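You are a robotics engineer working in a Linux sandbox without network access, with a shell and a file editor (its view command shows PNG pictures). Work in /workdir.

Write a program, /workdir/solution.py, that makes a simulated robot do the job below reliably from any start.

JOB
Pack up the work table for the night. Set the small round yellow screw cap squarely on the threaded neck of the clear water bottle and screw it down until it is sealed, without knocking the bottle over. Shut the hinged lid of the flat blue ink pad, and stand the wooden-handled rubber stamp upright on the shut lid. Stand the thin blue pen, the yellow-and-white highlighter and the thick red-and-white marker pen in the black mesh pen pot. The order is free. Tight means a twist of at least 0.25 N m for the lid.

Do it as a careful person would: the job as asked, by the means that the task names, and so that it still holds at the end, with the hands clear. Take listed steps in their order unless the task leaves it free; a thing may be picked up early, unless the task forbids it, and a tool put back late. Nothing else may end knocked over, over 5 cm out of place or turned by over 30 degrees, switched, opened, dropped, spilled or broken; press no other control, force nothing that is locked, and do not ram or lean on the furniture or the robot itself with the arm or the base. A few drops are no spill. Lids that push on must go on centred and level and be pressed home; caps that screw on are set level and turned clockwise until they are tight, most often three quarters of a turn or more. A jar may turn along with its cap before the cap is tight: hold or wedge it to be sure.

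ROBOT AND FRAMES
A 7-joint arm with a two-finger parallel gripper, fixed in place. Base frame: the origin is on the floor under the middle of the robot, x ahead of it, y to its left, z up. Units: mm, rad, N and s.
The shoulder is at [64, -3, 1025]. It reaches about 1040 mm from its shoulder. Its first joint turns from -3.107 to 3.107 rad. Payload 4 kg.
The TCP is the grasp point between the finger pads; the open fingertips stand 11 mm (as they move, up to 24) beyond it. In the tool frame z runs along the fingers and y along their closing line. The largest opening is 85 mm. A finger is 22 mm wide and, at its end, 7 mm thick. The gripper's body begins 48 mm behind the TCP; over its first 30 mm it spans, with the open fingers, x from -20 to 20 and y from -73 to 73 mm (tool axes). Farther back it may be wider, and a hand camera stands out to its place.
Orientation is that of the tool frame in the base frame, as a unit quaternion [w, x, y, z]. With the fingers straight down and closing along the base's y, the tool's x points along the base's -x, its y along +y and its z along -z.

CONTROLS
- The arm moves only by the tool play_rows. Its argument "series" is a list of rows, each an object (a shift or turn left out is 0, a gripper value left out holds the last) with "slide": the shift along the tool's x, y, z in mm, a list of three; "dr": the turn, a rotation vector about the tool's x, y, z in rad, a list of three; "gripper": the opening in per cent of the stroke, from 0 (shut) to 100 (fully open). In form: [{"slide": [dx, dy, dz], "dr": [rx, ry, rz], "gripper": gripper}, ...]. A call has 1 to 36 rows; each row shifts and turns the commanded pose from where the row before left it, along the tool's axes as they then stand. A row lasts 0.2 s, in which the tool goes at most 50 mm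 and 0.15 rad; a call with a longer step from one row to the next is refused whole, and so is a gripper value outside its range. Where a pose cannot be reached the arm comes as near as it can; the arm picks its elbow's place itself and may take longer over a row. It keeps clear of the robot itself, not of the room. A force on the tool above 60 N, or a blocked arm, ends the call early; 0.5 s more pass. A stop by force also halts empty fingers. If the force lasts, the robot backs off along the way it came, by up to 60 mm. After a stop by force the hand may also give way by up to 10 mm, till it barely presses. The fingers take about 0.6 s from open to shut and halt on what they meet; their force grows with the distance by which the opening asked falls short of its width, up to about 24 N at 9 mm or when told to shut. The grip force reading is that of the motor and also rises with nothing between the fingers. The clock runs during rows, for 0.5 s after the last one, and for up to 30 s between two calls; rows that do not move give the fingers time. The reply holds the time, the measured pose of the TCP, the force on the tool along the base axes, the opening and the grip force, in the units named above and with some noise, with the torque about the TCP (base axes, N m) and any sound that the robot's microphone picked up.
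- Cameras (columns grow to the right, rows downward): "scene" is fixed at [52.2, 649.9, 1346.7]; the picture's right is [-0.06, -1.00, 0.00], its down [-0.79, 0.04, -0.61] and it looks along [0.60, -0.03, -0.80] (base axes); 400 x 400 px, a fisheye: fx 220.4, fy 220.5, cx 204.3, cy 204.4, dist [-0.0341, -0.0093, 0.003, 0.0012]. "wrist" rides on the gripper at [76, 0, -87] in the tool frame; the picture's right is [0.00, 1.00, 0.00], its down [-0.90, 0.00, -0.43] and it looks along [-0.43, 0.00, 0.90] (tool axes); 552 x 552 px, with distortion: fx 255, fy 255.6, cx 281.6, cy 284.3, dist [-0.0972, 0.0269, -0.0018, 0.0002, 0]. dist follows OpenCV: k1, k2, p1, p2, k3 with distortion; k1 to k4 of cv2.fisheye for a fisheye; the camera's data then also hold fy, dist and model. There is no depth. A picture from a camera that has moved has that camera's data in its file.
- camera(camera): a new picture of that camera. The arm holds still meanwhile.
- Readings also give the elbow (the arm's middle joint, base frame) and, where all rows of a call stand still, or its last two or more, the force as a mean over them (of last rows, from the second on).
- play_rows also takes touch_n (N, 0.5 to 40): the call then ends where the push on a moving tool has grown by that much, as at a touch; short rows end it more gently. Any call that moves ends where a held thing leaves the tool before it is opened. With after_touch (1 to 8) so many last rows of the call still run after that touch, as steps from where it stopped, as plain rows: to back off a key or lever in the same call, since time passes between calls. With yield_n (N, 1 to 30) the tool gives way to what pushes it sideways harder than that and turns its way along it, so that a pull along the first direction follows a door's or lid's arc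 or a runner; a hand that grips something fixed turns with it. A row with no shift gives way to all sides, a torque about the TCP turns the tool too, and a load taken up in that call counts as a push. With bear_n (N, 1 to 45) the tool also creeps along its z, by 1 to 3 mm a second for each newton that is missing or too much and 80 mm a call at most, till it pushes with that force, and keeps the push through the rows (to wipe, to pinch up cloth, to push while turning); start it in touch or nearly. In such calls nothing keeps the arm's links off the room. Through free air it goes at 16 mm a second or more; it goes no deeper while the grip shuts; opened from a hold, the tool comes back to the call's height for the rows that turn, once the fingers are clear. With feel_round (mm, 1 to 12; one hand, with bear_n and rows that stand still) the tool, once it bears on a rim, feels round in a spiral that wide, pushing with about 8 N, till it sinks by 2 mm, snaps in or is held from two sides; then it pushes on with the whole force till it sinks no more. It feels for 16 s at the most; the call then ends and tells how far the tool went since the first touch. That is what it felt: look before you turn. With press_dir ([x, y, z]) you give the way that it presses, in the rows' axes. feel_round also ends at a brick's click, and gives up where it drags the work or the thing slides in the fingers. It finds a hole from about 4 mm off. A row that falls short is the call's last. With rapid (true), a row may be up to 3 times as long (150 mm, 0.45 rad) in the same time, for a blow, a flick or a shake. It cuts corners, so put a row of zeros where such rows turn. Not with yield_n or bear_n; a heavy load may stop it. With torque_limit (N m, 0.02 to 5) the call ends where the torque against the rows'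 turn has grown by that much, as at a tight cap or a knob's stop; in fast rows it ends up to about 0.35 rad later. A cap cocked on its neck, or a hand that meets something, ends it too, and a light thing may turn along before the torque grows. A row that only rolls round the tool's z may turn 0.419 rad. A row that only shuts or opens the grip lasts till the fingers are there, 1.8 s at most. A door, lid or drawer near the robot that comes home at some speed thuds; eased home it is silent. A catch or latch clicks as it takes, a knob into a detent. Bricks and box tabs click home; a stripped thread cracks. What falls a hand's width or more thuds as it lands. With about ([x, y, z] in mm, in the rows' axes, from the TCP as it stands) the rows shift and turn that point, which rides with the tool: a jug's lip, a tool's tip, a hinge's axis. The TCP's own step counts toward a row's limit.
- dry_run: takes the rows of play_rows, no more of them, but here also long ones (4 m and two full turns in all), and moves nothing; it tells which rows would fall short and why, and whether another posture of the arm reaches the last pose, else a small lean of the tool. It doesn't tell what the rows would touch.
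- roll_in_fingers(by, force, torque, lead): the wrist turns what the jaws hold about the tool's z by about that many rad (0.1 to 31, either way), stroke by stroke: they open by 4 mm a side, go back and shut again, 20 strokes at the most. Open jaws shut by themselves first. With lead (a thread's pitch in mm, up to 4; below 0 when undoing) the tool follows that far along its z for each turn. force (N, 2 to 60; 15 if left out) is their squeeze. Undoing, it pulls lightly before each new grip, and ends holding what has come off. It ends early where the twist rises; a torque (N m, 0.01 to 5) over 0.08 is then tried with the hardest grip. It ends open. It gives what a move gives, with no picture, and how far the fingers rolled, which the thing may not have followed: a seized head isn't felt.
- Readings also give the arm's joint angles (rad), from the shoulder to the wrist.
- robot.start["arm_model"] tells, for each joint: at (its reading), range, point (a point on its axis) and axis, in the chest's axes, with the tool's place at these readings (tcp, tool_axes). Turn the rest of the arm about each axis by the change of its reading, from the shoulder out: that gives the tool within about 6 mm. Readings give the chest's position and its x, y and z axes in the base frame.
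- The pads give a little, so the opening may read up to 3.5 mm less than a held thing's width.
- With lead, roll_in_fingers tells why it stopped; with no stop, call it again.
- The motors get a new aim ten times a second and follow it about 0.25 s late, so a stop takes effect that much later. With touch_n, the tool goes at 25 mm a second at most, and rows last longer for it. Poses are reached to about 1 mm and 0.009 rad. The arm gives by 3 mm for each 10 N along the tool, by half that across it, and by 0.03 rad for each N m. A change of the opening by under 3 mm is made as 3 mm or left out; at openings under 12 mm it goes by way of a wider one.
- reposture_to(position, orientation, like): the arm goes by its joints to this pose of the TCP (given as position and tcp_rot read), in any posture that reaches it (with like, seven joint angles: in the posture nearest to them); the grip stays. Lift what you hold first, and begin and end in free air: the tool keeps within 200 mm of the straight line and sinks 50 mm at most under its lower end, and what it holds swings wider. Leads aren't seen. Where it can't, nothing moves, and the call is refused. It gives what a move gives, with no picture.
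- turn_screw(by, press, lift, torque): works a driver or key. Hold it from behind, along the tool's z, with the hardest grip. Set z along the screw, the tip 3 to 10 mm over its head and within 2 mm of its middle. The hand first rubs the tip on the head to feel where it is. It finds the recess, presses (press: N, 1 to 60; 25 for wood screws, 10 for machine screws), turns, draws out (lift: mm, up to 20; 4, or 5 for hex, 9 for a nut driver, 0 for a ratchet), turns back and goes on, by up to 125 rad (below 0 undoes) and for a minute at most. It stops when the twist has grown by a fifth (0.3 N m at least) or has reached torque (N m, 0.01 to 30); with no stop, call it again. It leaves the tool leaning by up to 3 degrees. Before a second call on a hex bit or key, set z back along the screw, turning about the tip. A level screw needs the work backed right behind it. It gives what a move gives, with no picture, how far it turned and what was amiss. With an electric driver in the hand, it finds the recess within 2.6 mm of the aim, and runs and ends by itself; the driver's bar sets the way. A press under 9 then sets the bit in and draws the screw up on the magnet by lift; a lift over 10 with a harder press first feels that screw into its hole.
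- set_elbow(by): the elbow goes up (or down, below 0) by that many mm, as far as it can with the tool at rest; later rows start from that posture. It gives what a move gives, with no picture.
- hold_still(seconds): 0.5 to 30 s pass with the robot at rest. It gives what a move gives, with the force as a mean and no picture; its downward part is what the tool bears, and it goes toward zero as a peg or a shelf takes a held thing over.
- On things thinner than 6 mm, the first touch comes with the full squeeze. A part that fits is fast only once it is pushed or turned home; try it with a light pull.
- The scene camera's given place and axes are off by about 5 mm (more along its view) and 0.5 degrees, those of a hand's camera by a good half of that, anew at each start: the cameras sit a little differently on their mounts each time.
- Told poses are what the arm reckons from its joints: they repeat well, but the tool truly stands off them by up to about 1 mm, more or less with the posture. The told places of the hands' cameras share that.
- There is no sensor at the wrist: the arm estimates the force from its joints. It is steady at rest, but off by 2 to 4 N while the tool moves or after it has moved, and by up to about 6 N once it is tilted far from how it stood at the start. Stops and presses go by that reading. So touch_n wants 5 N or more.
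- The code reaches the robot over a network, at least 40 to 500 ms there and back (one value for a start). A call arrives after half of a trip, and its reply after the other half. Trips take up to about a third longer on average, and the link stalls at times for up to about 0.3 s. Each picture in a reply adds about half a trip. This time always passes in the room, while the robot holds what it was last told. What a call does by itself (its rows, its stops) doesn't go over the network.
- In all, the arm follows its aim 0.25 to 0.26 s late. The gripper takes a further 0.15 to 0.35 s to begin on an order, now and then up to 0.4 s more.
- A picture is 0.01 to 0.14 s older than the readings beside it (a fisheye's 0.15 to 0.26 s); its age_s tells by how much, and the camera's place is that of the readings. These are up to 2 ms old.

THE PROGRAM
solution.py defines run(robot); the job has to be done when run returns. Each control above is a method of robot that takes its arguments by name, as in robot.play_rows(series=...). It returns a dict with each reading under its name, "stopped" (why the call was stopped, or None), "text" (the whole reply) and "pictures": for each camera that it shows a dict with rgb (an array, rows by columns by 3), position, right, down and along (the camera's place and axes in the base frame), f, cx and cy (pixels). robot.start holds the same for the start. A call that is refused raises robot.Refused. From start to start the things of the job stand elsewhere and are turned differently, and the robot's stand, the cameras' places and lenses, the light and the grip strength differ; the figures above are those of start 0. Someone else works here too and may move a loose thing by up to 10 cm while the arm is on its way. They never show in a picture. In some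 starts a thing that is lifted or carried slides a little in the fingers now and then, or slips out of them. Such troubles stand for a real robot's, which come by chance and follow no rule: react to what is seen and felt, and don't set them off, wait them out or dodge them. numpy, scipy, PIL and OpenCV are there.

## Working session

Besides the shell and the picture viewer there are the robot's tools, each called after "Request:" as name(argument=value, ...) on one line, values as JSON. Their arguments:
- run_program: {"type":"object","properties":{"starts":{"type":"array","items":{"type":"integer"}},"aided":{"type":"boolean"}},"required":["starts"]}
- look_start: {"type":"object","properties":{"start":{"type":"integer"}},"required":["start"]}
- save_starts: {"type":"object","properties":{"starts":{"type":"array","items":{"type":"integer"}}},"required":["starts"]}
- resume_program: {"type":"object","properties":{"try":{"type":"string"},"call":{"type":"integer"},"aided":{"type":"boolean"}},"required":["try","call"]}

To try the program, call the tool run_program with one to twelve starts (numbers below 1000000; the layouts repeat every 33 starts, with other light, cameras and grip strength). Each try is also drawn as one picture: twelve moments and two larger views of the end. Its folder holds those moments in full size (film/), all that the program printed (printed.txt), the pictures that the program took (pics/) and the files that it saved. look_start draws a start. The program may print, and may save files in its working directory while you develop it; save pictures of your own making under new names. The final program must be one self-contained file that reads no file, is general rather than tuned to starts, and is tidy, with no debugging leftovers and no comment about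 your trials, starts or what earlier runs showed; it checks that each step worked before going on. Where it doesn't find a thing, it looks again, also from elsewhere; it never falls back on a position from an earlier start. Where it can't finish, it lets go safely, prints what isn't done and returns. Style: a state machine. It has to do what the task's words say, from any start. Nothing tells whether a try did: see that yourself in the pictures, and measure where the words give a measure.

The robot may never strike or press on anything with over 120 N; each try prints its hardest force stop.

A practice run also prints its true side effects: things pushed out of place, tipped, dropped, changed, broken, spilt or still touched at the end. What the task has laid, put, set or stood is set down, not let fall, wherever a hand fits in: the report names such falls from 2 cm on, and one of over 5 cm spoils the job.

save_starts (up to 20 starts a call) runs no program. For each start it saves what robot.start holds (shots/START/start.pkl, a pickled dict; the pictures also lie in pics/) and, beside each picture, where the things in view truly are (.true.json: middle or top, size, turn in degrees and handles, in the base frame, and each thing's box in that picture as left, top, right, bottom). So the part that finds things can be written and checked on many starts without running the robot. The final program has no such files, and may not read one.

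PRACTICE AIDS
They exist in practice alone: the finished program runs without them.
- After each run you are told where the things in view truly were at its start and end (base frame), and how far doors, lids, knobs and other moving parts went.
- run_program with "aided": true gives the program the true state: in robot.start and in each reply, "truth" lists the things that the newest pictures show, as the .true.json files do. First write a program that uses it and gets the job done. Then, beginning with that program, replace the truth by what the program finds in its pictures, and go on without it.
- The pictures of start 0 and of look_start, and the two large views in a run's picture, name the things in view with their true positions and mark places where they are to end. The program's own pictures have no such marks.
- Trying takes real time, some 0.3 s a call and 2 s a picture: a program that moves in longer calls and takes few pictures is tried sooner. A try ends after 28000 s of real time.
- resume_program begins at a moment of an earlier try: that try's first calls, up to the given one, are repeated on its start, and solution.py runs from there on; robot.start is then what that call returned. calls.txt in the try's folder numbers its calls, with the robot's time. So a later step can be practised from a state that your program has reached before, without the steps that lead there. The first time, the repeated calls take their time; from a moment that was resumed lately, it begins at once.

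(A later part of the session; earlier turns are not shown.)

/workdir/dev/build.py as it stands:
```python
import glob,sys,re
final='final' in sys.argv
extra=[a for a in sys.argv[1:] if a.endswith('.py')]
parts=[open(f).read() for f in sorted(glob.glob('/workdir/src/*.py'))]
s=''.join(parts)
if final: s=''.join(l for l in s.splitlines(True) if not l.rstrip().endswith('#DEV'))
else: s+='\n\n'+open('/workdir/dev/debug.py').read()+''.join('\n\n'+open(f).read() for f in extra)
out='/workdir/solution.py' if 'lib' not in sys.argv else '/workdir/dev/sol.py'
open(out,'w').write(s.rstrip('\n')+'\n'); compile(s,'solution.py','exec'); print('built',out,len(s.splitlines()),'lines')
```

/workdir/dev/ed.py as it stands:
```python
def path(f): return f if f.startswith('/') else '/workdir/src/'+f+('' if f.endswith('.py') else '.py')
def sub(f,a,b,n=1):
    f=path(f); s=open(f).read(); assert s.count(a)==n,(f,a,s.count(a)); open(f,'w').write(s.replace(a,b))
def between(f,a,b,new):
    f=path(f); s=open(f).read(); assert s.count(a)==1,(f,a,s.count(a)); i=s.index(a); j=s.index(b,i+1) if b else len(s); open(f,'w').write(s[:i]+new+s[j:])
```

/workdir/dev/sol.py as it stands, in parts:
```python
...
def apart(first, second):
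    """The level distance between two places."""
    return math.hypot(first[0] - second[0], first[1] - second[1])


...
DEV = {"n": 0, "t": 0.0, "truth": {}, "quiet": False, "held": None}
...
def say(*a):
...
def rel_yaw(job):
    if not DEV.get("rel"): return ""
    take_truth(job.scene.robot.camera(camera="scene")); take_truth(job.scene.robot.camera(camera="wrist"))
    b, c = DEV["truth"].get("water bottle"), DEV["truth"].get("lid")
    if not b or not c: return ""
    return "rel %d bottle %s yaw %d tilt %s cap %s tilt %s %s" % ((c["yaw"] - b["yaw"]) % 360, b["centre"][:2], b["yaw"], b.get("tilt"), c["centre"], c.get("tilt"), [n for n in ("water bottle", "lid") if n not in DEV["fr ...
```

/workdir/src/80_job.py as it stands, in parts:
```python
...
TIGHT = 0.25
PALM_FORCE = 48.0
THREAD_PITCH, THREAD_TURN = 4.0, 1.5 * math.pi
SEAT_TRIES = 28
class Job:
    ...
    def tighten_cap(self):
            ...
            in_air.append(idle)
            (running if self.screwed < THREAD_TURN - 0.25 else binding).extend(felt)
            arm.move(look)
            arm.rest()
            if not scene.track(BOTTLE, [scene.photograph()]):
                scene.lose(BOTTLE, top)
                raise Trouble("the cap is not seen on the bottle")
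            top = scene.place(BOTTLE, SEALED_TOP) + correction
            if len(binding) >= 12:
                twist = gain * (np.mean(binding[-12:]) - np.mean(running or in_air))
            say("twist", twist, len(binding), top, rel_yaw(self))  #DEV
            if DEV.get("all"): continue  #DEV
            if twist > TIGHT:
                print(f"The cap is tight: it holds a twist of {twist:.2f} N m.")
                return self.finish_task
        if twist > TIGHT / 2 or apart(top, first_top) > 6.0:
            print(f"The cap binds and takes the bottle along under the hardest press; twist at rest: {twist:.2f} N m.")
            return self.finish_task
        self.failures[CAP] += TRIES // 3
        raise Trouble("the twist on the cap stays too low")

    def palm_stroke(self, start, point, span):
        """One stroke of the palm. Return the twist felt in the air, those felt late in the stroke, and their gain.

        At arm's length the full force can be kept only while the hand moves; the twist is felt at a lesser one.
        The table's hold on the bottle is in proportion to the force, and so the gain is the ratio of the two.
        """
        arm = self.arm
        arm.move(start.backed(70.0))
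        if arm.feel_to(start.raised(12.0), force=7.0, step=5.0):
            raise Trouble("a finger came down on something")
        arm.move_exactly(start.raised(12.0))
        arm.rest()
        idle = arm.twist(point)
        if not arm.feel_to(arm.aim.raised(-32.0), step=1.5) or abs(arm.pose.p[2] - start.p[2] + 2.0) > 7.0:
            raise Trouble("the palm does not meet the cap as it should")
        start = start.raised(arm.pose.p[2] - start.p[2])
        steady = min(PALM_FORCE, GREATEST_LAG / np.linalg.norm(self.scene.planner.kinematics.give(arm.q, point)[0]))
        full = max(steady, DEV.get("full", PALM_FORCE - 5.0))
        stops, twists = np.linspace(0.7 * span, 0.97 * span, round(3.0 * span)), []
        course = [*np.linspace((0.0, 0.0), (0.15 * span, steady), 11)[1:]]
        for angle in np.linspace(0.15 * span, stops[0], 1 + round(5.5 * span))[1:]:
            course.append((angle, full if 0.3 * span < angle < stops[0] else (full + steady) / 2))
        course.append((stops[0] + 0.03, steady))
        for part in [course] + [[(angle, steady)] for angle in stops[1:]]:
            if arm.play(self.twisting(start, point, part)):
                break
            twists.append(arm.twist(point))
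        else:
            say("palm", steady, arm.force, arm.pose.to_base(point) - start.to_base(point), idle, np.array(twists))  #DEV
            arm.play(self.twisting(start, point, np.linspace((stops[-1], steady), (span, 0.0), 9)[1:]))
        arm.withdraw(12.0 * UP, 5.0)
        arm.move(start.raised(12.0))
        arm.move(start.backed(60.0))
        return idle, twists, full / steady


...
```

```bash
cd /workdir && cat src/00_head.py && cat src/20_arm.py && grep -n "GREATEST_LAG" src/*.py
```

```text
"""Pack up the work table: cap on the bottle, stamp on the shut ink pad, pens in the pot.

The hand camera is calibrated against the table top, and each thing is found by fitting its
shape to the colours in the pictures. A state machine then works through the job: it looks
again just before every grasp and every set-down, and checks each step before it goes on.
Units are mm, rad and N, in the base frame unless a name says otherwise.
"""
import itertools
import math
from dataclasses import dataclass, replace

import cv2
import numpy as np
from scipy.ndimage import distance_transform_edt, gaussian_filter
from scipy.optimize import least_squares, minimize
from scipy.spatial.transform import Rotation

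UP = np.array([0.0, 0.0, 1.0])


class Trouble(Exception):
    """A step did not work; the state machine decides what comes next."""


class NoWay(Trouble):
    """The arm cannot carry out any of the plans for a step."""


# ---------------------------------------------------------------------------- the arm

STROKE = 85.0
EMPTY = 4.0
FINGER_HALF_WIDTH = 11.0
PALM = np.array([0.0, 0.0, -48.0])
PALM_HALF_WIDTH = 20.0
HAND_CAMERA = np.array([76.0, 0.0, -87.0])
JOINT_STIFFNESS = np.array([8.6, 8.6, 11.0, 11.0, 15.0, 15.0, 15.0]) * 1e5   # N mm for each rad
HAND_GIVE, HAND_BEND = np.array([0.15, 0.15, 0.3]), 3e-5                    # mm for each N, rad for each N mm
GREATEST_LAG = 31.5                                                         # beyond this, an arm at rest is "blocked"


def fingertip(width):
    """How far the fingertips stand beyond the TCP: they move on an arc as they close."""
    return 11.0 + 0.935 * (math.sqrt(57.15 ** 2 - (width / 2 - 4.9) ** 2) - 43.04)


def lowest_tip(pose, width):
    """The height of the lowest corner of the fingertips."""
    return pose.to_base([(side * FINGER_HALF_WIDTH, 0.0, fingertip(width)) for side in (-1, 1)])[:, 2].min()


class Kinematics:
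    """Forward and inverse kinematics from the robot's own description, for many postures at once."""

    def __init__(self, start):
        model = start["arm_model"]
        chest, origin = np.array(start["chest axes"]).T, np.array(start["chest position"])
        self.axes = np.array(model["axis"]) @ chest.T
        self.axes /= np.linalg.norm(self.axes, axis=1)[:, None]
        self.points = np.array(model["point"]) @ chest.T + origin
        self.readings = np.array(model["at"])
        self.limits = np.array(model["range"])
        self.tcp = chest @ model["tcp"] + origin
        self.tool = chest @ np.array(model["tool_axes"]).T
        tcp, tool, joints, _ = (part[0] for part in self.forward(np.zeros((1, 7))))
        self.straight_tool = tool
        self.shoulder = at_height(joints[0], joints[1, 2])
        self.upper_arm, self.forearm, self.hand = np.diff([*joints[[1, 3, 5], 2], tcp[2]])

    def forward(self, q):
        """The TCP, the tool's axes, and each joint's place and axis."""
        R, shift = np.tile(np.eye(3), (len(q), 1, 1)), np.zeros((len(q), 3))
        joints, axes = [], []
        for i, (axis, point) in enumerate(zip(self.axes, self.points)):
            joints.append(R @ point + shift)
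            axes.append(R @ axis)
            R = R @ turn(np.outer(q[:, i] - self.readings[i], axis))
            shift = joints[-1] - R @ point
        return R @ self.tcp + shift, R @ self.tool, np.stack(joints, 1), np.stack(axes, 1)

    def pose(self, q):
        tcp, tool, _, _ = self.forward(q[None])
        return Pose(tcp[0], tool[0])

    def give(self, q, point):
        """How far the TCP shifts and turns for each newton that pushes a point of the tool up."""
        tcp, tool, joints, axes = (part[0] for part in self.forward(q[None]))
        place = tcp + tool @ point
        bends = np.sum(axes * np.cross(place - joints, UP), axis=1) / JOINT_STIFFNESS
        return (bends @ np.cross(axes, tcp - joints) + tool @ (HAND_GIVE * tool[2]),
                bends @ axes + HAND_BEND * np.cross(place - tcp, UP))

    def solve(self, p, R, q, steps, keep_elbow=False):
        """The postures nearest to q that reach the poses, and whether they do so with room to spare."""
        for step in range(steps + 1):
            tcp, tool, joints, axes = self.forward(q)
            error = np.hstack([(p - tcp) / 300.0, turn_between(tool, R)])
            if step == steps:
                break
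            J = np.concatenate([np.cross(axes, tcp[:, None] - joints) / 300.0, axes], 2)
            if keep_elbow:
                J[:, 2] = 0.0
            gram = np.swapaxes(J, 1, 2) @ J + 3e-4 * np.eye(6)
            change = (J @ np.linalg.solve(gram, error[..., None]))[..., 0]
            q = q + change * np.minimum(1.0, 0.4 / (np.abs(change).max(1) + 1e-9))[:, None]
        within = ((q > self.limits[:, 0] + 0.1) & (q < self.limits[:, 1] - 0.1)).all(1)
        return q, within & (q[:, 3] > 0.3) & (np.abs(error).max(1) < 0.004)

    def postures(self, p, R, swivel):
        """Postures for the poses with the elbow up and the wrist bent forward; swivel sets the elbow aside."""
        wrist = p - self.hand * R[:, :, 2] - self.shoulder
        a, b = self.upper_arm, self.forearm
        span = np.clip(np.linalg.norm(wrist, axis=1), a - b + 1.0, a + b - 1.0)
        q = np.zeros((len(p), 7))
        q[:, 2] = swivel
        q[:, 3] = np.arccos((span ** 2 - a ** 2 - b ** 2) / (2 * a * b))
        ahead, rise = b * np.sin(q[:, 3]) * np.cos(swivel), a + b * np.cos(q[:, 3])
        aside = -b * np.sin(q[:, 3]) * np.sin(swivel)
        outward = np.sqrt(np.maximum(wrist[:, 0] ** 2 + wrist[:, 1] ** 2 - aside ** 2, 1.0))
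        q[:, 0] = np.arctan2(wrist[:, 1], wrist[:, 0]) - np.arctan2(aside, outward)
        q[:, 1] = np.arctan2(outward, wrist[:, 2]) - np.arctan2(ahead, rise)
        forearm = self.forward(q)[1] @ self.straight_tool.T
        M = np.swapaxes(forearm, 1, 2) @ R @ self.straight_tool.T
        q[:, 4] = -np.arctan2(M[:, 1, 2], M[:, 0, 2])
        q[:, 5] = np.arccos(np.clip(M[:, 2, 2], -1.0, 1.0))
        q[:, 6] = -np.arctan2(M[:, 2, 1], -M[:, 2, 0])
        return self.solve(p, R, q, 6, keep_elbow=True)


class Arm:
    """The robot's controls in terms of poses. It keeps the readings and the pose last commanded."""

    def __init__(self, robot):
        self.robot = robot
        self.carrying = False
        self.clicked = False
        self.read(robot.start)
        self.aim = self.pose
        self.opening = self.width

    def read(self, reply):
        w, x, y, z = reply["tcp_rot"]
        self.pose = Pose(np.array(reply["position"]), Rotation.from_quat([x, y, z, w]).as_matrix())
        self.q = np.array(reply["joint angles"])
        self.force = np.array(reply.get("mean force", reply["ft_force"]))
        self.torque = np.array(reply["torque"])
        self.width = reply["width"]
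        self.stopped = reply["stopped"]
        self.clicked |= "heard: click" in reply["text"]
        note(self, reply)  #DEV
        if self.stopped:
            self.aim = self.pose
        if self.carrying and (self.width < EMPTY or "left the tool" in (self.stopped or "")):
            self.carrying = False
            raise Trouble("it slipped out of the fingers")

    def twist(self, point):
        """The torque on the hand about the upright line through a point of it, in N m."""
        return (self.torque - np.cross(self.pose.R @ point, self.force) / 1000.0)[2]

    def play(self, poses, **options):
        """Play one row for each pose; tell whether the call was stopped on the way."""
        for first in range(0, len(poses), 36):
            path = [self.aim, *poses[first:first + 36]]
            rows = [{"slide": a.to_tool(b.p).tolist(), "dr": (turn_between(a.R, b.R) @ a.R).tolist()}
                    for a, b in zip(path, path[1:])]
            try:
                reply = self.robot.play_rows(series=rows, **options)
            except self.robot.Refused as refusal:
                raise Trouble(f"a move was refused ({refusal})") from refusal
            self.aim = path[-1]
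            self.read(reply)
            if self.stopped:
                return True
        return False

    def steps_to(self, goal, step):
        distance, angle = self.aim.off(goal)
        count = max(1, math.ceil(distance / step), math.ceil(angle / 0.1))
        return [self.aim.towards(goal, (i + 1) / count) for i in range(count)]

    def check_arrival(self):
        distance, angle = self.pose.off(self.aim)
        if self.stopped or distance > 5.0 or angle > 0.04:
            say("off", distance, angle, self.pose.p - self.aim.p, turn_between(self.aim.R, self.pose.R), self.q, self.force)  #DEV
            self.aim = self.pose
            raise Trouble("the hand did not get where it was sent")

    def move(self, goal, step=25.0):
        """Go in a straight line through free air."""
        self.play(self.steps_to(goal, step))
        self.check_arrival()

    def move_exactly(self, goal, step=25.0, within=0.7):
        self.move(goal, step)
        for _ in range(3):
            if self.pose.off(goal)[0] < within:
                break
            self.aim = self.aim.towards(self.pose, 0.6)
            self.move(goal)

    def withdraw(self, by, step=12.0):
        """Leave a contact by this shift, and take the commanded pose from the readings again."""
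        goal = self.aim.shifted(by)
        for _ in range(3):
            if not self.play(self.steps_to(goal, step) + [goal]):
                break
        self.aim = self.pose

    def feel_to(self, goal, force=6.0, step=3.0):
        """Go gently towards goal; tell whether something was touched on the way."""
        return self.play(self.steps_to(goal, step), touch_n=force)

    def bear(self, force, poses):
        """Go through the poses while pushing straight down."""
        return self.play(poses, bear_n=force, press_dir=(-UP @ self.aim.R).tolist())

    def open_to(self, opening):
        if abs(opening - self.opening) > 0.5:
            self.opening, self.carrying = opening, False
            self.read(self.robot.play_rows(series=[{"gripper": 100.0 * opening / STROKE}] * 2))

    def shut(self):
        self.open_to(0.0)

    def rest(self, seconds=0.5):
        self.read(self.robot.hold_still(seconds=seconds))

    def take_posture(self, q, pose):
        """Go by the joints to the posture q, which has this pose; tell whether the arm took it."""
        x, y, z, w = Rotation.from_matrix(pose.R).as_quat().tolist()
        try:
            reply = self.robot.reposture_to(position=pose.p.tolist(), orientation=[w, x, y, z], like=q.tolist())
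        except self.robot.Refused:
            say("refused", self.q, q, pose.p, str(sys.exc_info()[1])[:200])  #DEV
            return False
        self.aim = pose
        self.read(reply)
        self.check_arrival()
        if np.abs(self.q - q).max() > 0.3: say("other posture", self.q, q)  #DEV
        return np.abs(self.q - q).max() < 0.3


src/20_arm.py:11:GREATEST_LAG = 31.5                                                         # beyond this, an arm at rest is "blocked"
src/80_job.py:757:        steady = min(PALM_FORCE, GREATEST_LAG / np.linalg.norm(self.scene.planner.kinematics.give(arm.q, point)[0]))
```

```bash
cd /workdir && python3 - <<'EOF'
import sys; sys.path.insert(0,'dev')
from ed import *
sub('80_job','PALM_FORCE = 48.0\n','PALM_FORCE, FULL_PALM_FORCE = 48.0, 51.0\nGREATEST_CREEP = 8.0\n')
sub('80_job','''        full = max(steady, DEV.get("full", PALM_FORCE - 5.0))
''','')
sub('80_job','''            course.append((angle, full if 0.3 * span < angle < stops[0] else (full + steady) / 2))
''','''            easing = not 0.3 * span < angle < stops[0]
            course.append((angle, (FULL_PALM_FORCE + steady) / 2 if easing else FULL_PALM_FORCE))
''')
sub('80_job','return idle, twists, full / steady','return idle, twists, FULL_PALM_FORCE / steady')
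sub('80_job','''        At arm's length the full force can be kept only while the hand moves; the twist is felt at a lesser one.
''','''        The arm keeps up the full force only while the hand moves; the twist is felt at rest, at a lesser one.
''')
sub('80_job','''            if len(binding) >= 12:
                twist = gain * (np.mean(binding[-12:]) - np.mean(running or in_air))
            say("twist", twist, len(binding), top, rel_yaw(self))  #DEV
            if DEV.get("all"): continue  #DEV
            if twist > TIGHT:
                print(f"The cap is tight: it holds a twist of {twist:.2f} N m.")
                return self.finish_task
        if twist > TIGHT / 2 or apart(top, first_top) > 6.0:
''','''            say("twist", len(binding), top, rel_yaw(self))  #DEV
            if len(binding) >= 12:
                twist = gain * (np.mean(binding[-12:]) - np.mean(running or in_air))
                if twist > TIGHT or apart(top, first_top) > GREATEST_CREEP:
                    break
        if twist > TIGHT:
            print(f"The cap is tight: it holds a twist of {twist:.2f} N m.")
            return self.finish_task
        if twist > TIGHT / 2 or apart(top, first_top) > GREATEST_CREEP:
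''')
EOF
sed -n '/def tighten_cap/,$p' src/80_job.py; cat dev/tight.py
```

```text
    def tighten_cap(self):
        """Turn the cap with the palm, pressing so hard that the table holds the bottle until the cap is tight.

        The twist is reckoned from what is felt while the cap still runs free, or else from what is felt in the air.
        A bottle that turns along creeps over the table, so the strokes are counted.
        """
        arm, scene = self.arm, self.scene
        arm.open_to(STROKE)
        plan = scene.approach(BOTTLE, lambda: palm_ways(scene), without=[BOTTLE])
        correction = scene.pinpoint(BOTTLE, plan.poses[:3])
        (point, span), look = plan.detail, plan.poses[2]
        top = first_top = scene.place(BOTTLE, SEALED_TOP)
        in_air, running, binding, twist = [], [], [], 0.0
        for _ in range(math.ceil((max(THREAD_TURN - self.screwed, 0.0) + 5.5) / span)):
            idle, felt, gain = self.palm_stroke(Pose.putting(point, top, look.R), point, span)
            self.screwed += span
            in_air.append(idle)
            (running if self.screwed < THREAD_TURN - 0.25 else binding).extend(felt)
            arm.move(look)
            arm.rest()
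            if not scene.track(BOTTLE, [scene.photograph()]):
                scene.lose(BOTTLE, top)
                raise Trouble("the cap is not seen on the bottle")
            top = scene.place(BOTTLE, SEALED_TOP) + correction
            say("twist", len(binding), top, rel_yaw(self))  #DEV
            if len(binding) >= 12:
                twist = gain * (np.mean(binding[-12:]) - np.mean(running or in_air))
                if twist > TIGHT or apart(top, first_top) > GREATEST_CREEP:
                    break
        if twist > TIGHT:
            print(f"The cap is tight: it holds a twist of {twist:.2f} N m.")
            return self.finish_task
        if twist > TIGHT / 2 or apart(top, first_top) > GREATEST_CREEP:
            print(f"The cap binds and takes the bottle along under the hardest press; twist at rest: {twist:.2f} N m.")
            return self.finish_task
        self.failures[CAP] += TRIES // 3
        raise Trouble("the twist on the cap stays too low")

    def palm_stroke(self, start, point, span):
        """One stroke of the palm. Return the twist felt in the air, those felt late in the stroke, and their gain.

        The arm keeps up the full force only while the hand moves; the twist is felt at rest, at a lesser one.
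        The table's hold on the bottle is in proportion to the force, and so the gain is the ratio of the two.
        """
        arm = self.arm
        arm.move(start.backed(70.0))
        if arm.feel_to(start.raised(12.0), force=7.0, step=5.0):
            raise Trouble("a finger came down on something")
        arm.move_exactly(start.raised(12.0))
        arm.rest()
        idle = arm.twist(point)
        if not arm.feel_to(arm.aim.raised(-32.0), step=1.5) or abs(arm.pose.p[2] - start.p[2] + 2.0) > 7.0:
            raise Trouble("the palm does not meet the cap as it should")
        start = start.raised(arm.pose.p[2] - start.p[2])
        steady = min(PALM_FORCE, GREATEST_LAG / np.linalg.norm(self.scene.planner.kinematics.give(arm.q, point)[0]))
        stops, twists = np.linspace(0.7 * span, 0.97 * span, round(3.0 * span)), []
        course = [*np.linspace((0.0, 0.0), (0.15 * span, steady), 11)[1:]]
        for angle in np.linspace(0.15 * span, stops[0], 1 + round(5.5 * span))[1:]:
            easing = not 0.3 * span < angle < stops[0]
            course.append((angle, (FULL_PALM_FORCE + steady) / 2 if easing else FULL_PALM_FORCE))
        course.append((stops[0] + 0.03, steady))
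        for part in [course] + [[(angle, steady)] for angle in stops[1:]]:
            if arm.play(self.twisting(start, point, part)):
                break
            twists.append(arm.twist(point))
        else:
            say("palm", steady, arm.force, arm.pose.to_base(point) - start.to_base(point), idle, np.array(twists))  #DEV
            arm.play(self.twisting(start, point, np.linspace((stops[-1], steady), (span, 0.0), 9)[1:]))
        arm.withdraw(12.0 * UP, 5.0)
        arm.move(start.raised(12.0))
        arm.move(start.backed(60.0))
        return idle, twists, FULL_PALM_FORCE / steady


def run(robot):
    Job(robot).run()
import sys,glob,re
for run in sys.argv[1:]:
  for d in sorted(glob.glob('/workdir/runs/%s_start*'%run)):
    L=open(d+'/log.txt').read().split('\n'); seat=[int(re.search(r'rel (\d+)',l)[1]) for l in L if 'cap set' in l and 'rel ' in l]
    if not seat: print(d[14:],'-'); continue
    out=[]
    for l in L:
        m=re.search(r'\] (stroke|twist) (-?[\d.]+).* rel (\d+) bottle \[([\d.]+), (-?[\d.]+)\]',l)
        if m: out.append('%d(%s)'%((seat[-1]-int(m[3])+20)%360-20,m[2]))
    print(d[14:],*out)
```

```bash
cd /workdir && python3 dev/tight.py 064 2>&1 | head -80
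```

```text
064_start222 215(3.80) 271(0.00) 270(0.45) 270(0.41) 270(0.35)
064_start258 208(3.80) 270(0.00) 269(0.33) 270(0.36) 270(0.42)
064_start295 42(0.80) 92(0.00) 142(0.00) 192(0.00) 241(0.00) 267(0.00) 270(0.00) 270(0.00) 270(0.21) 270(0.22) 270(0.24) 270(0.25)
064_start303 212(3.80) 270(0.00) 270(0.26) 270(0.25) 270(0.29)
064_start305 215(3.80) 270(0.00) 270(0.39) 270(0.38) 270(0.36)
064_start309 41(0.80) 92(0.00) 142(0.00) 192(0.00) 241(0.00) 267(0.00) 270(0.00) 270(0.00) 271(0.27) 270(0.25) 270(0.29) 271(0.26)
```

```bash
cd /workdir && python3 dev/build.py final && python3 dev/lint.py; awk 'length>120' solution.py; grep -n "DEV\|say(\|note(self" solution.py; cp solution.py bak/final_065.py; cp -r src bak/src_065
```

```text
built /workdir/solution.py 2095 lines
undefined set()
unused set()
attrs never read set()
```

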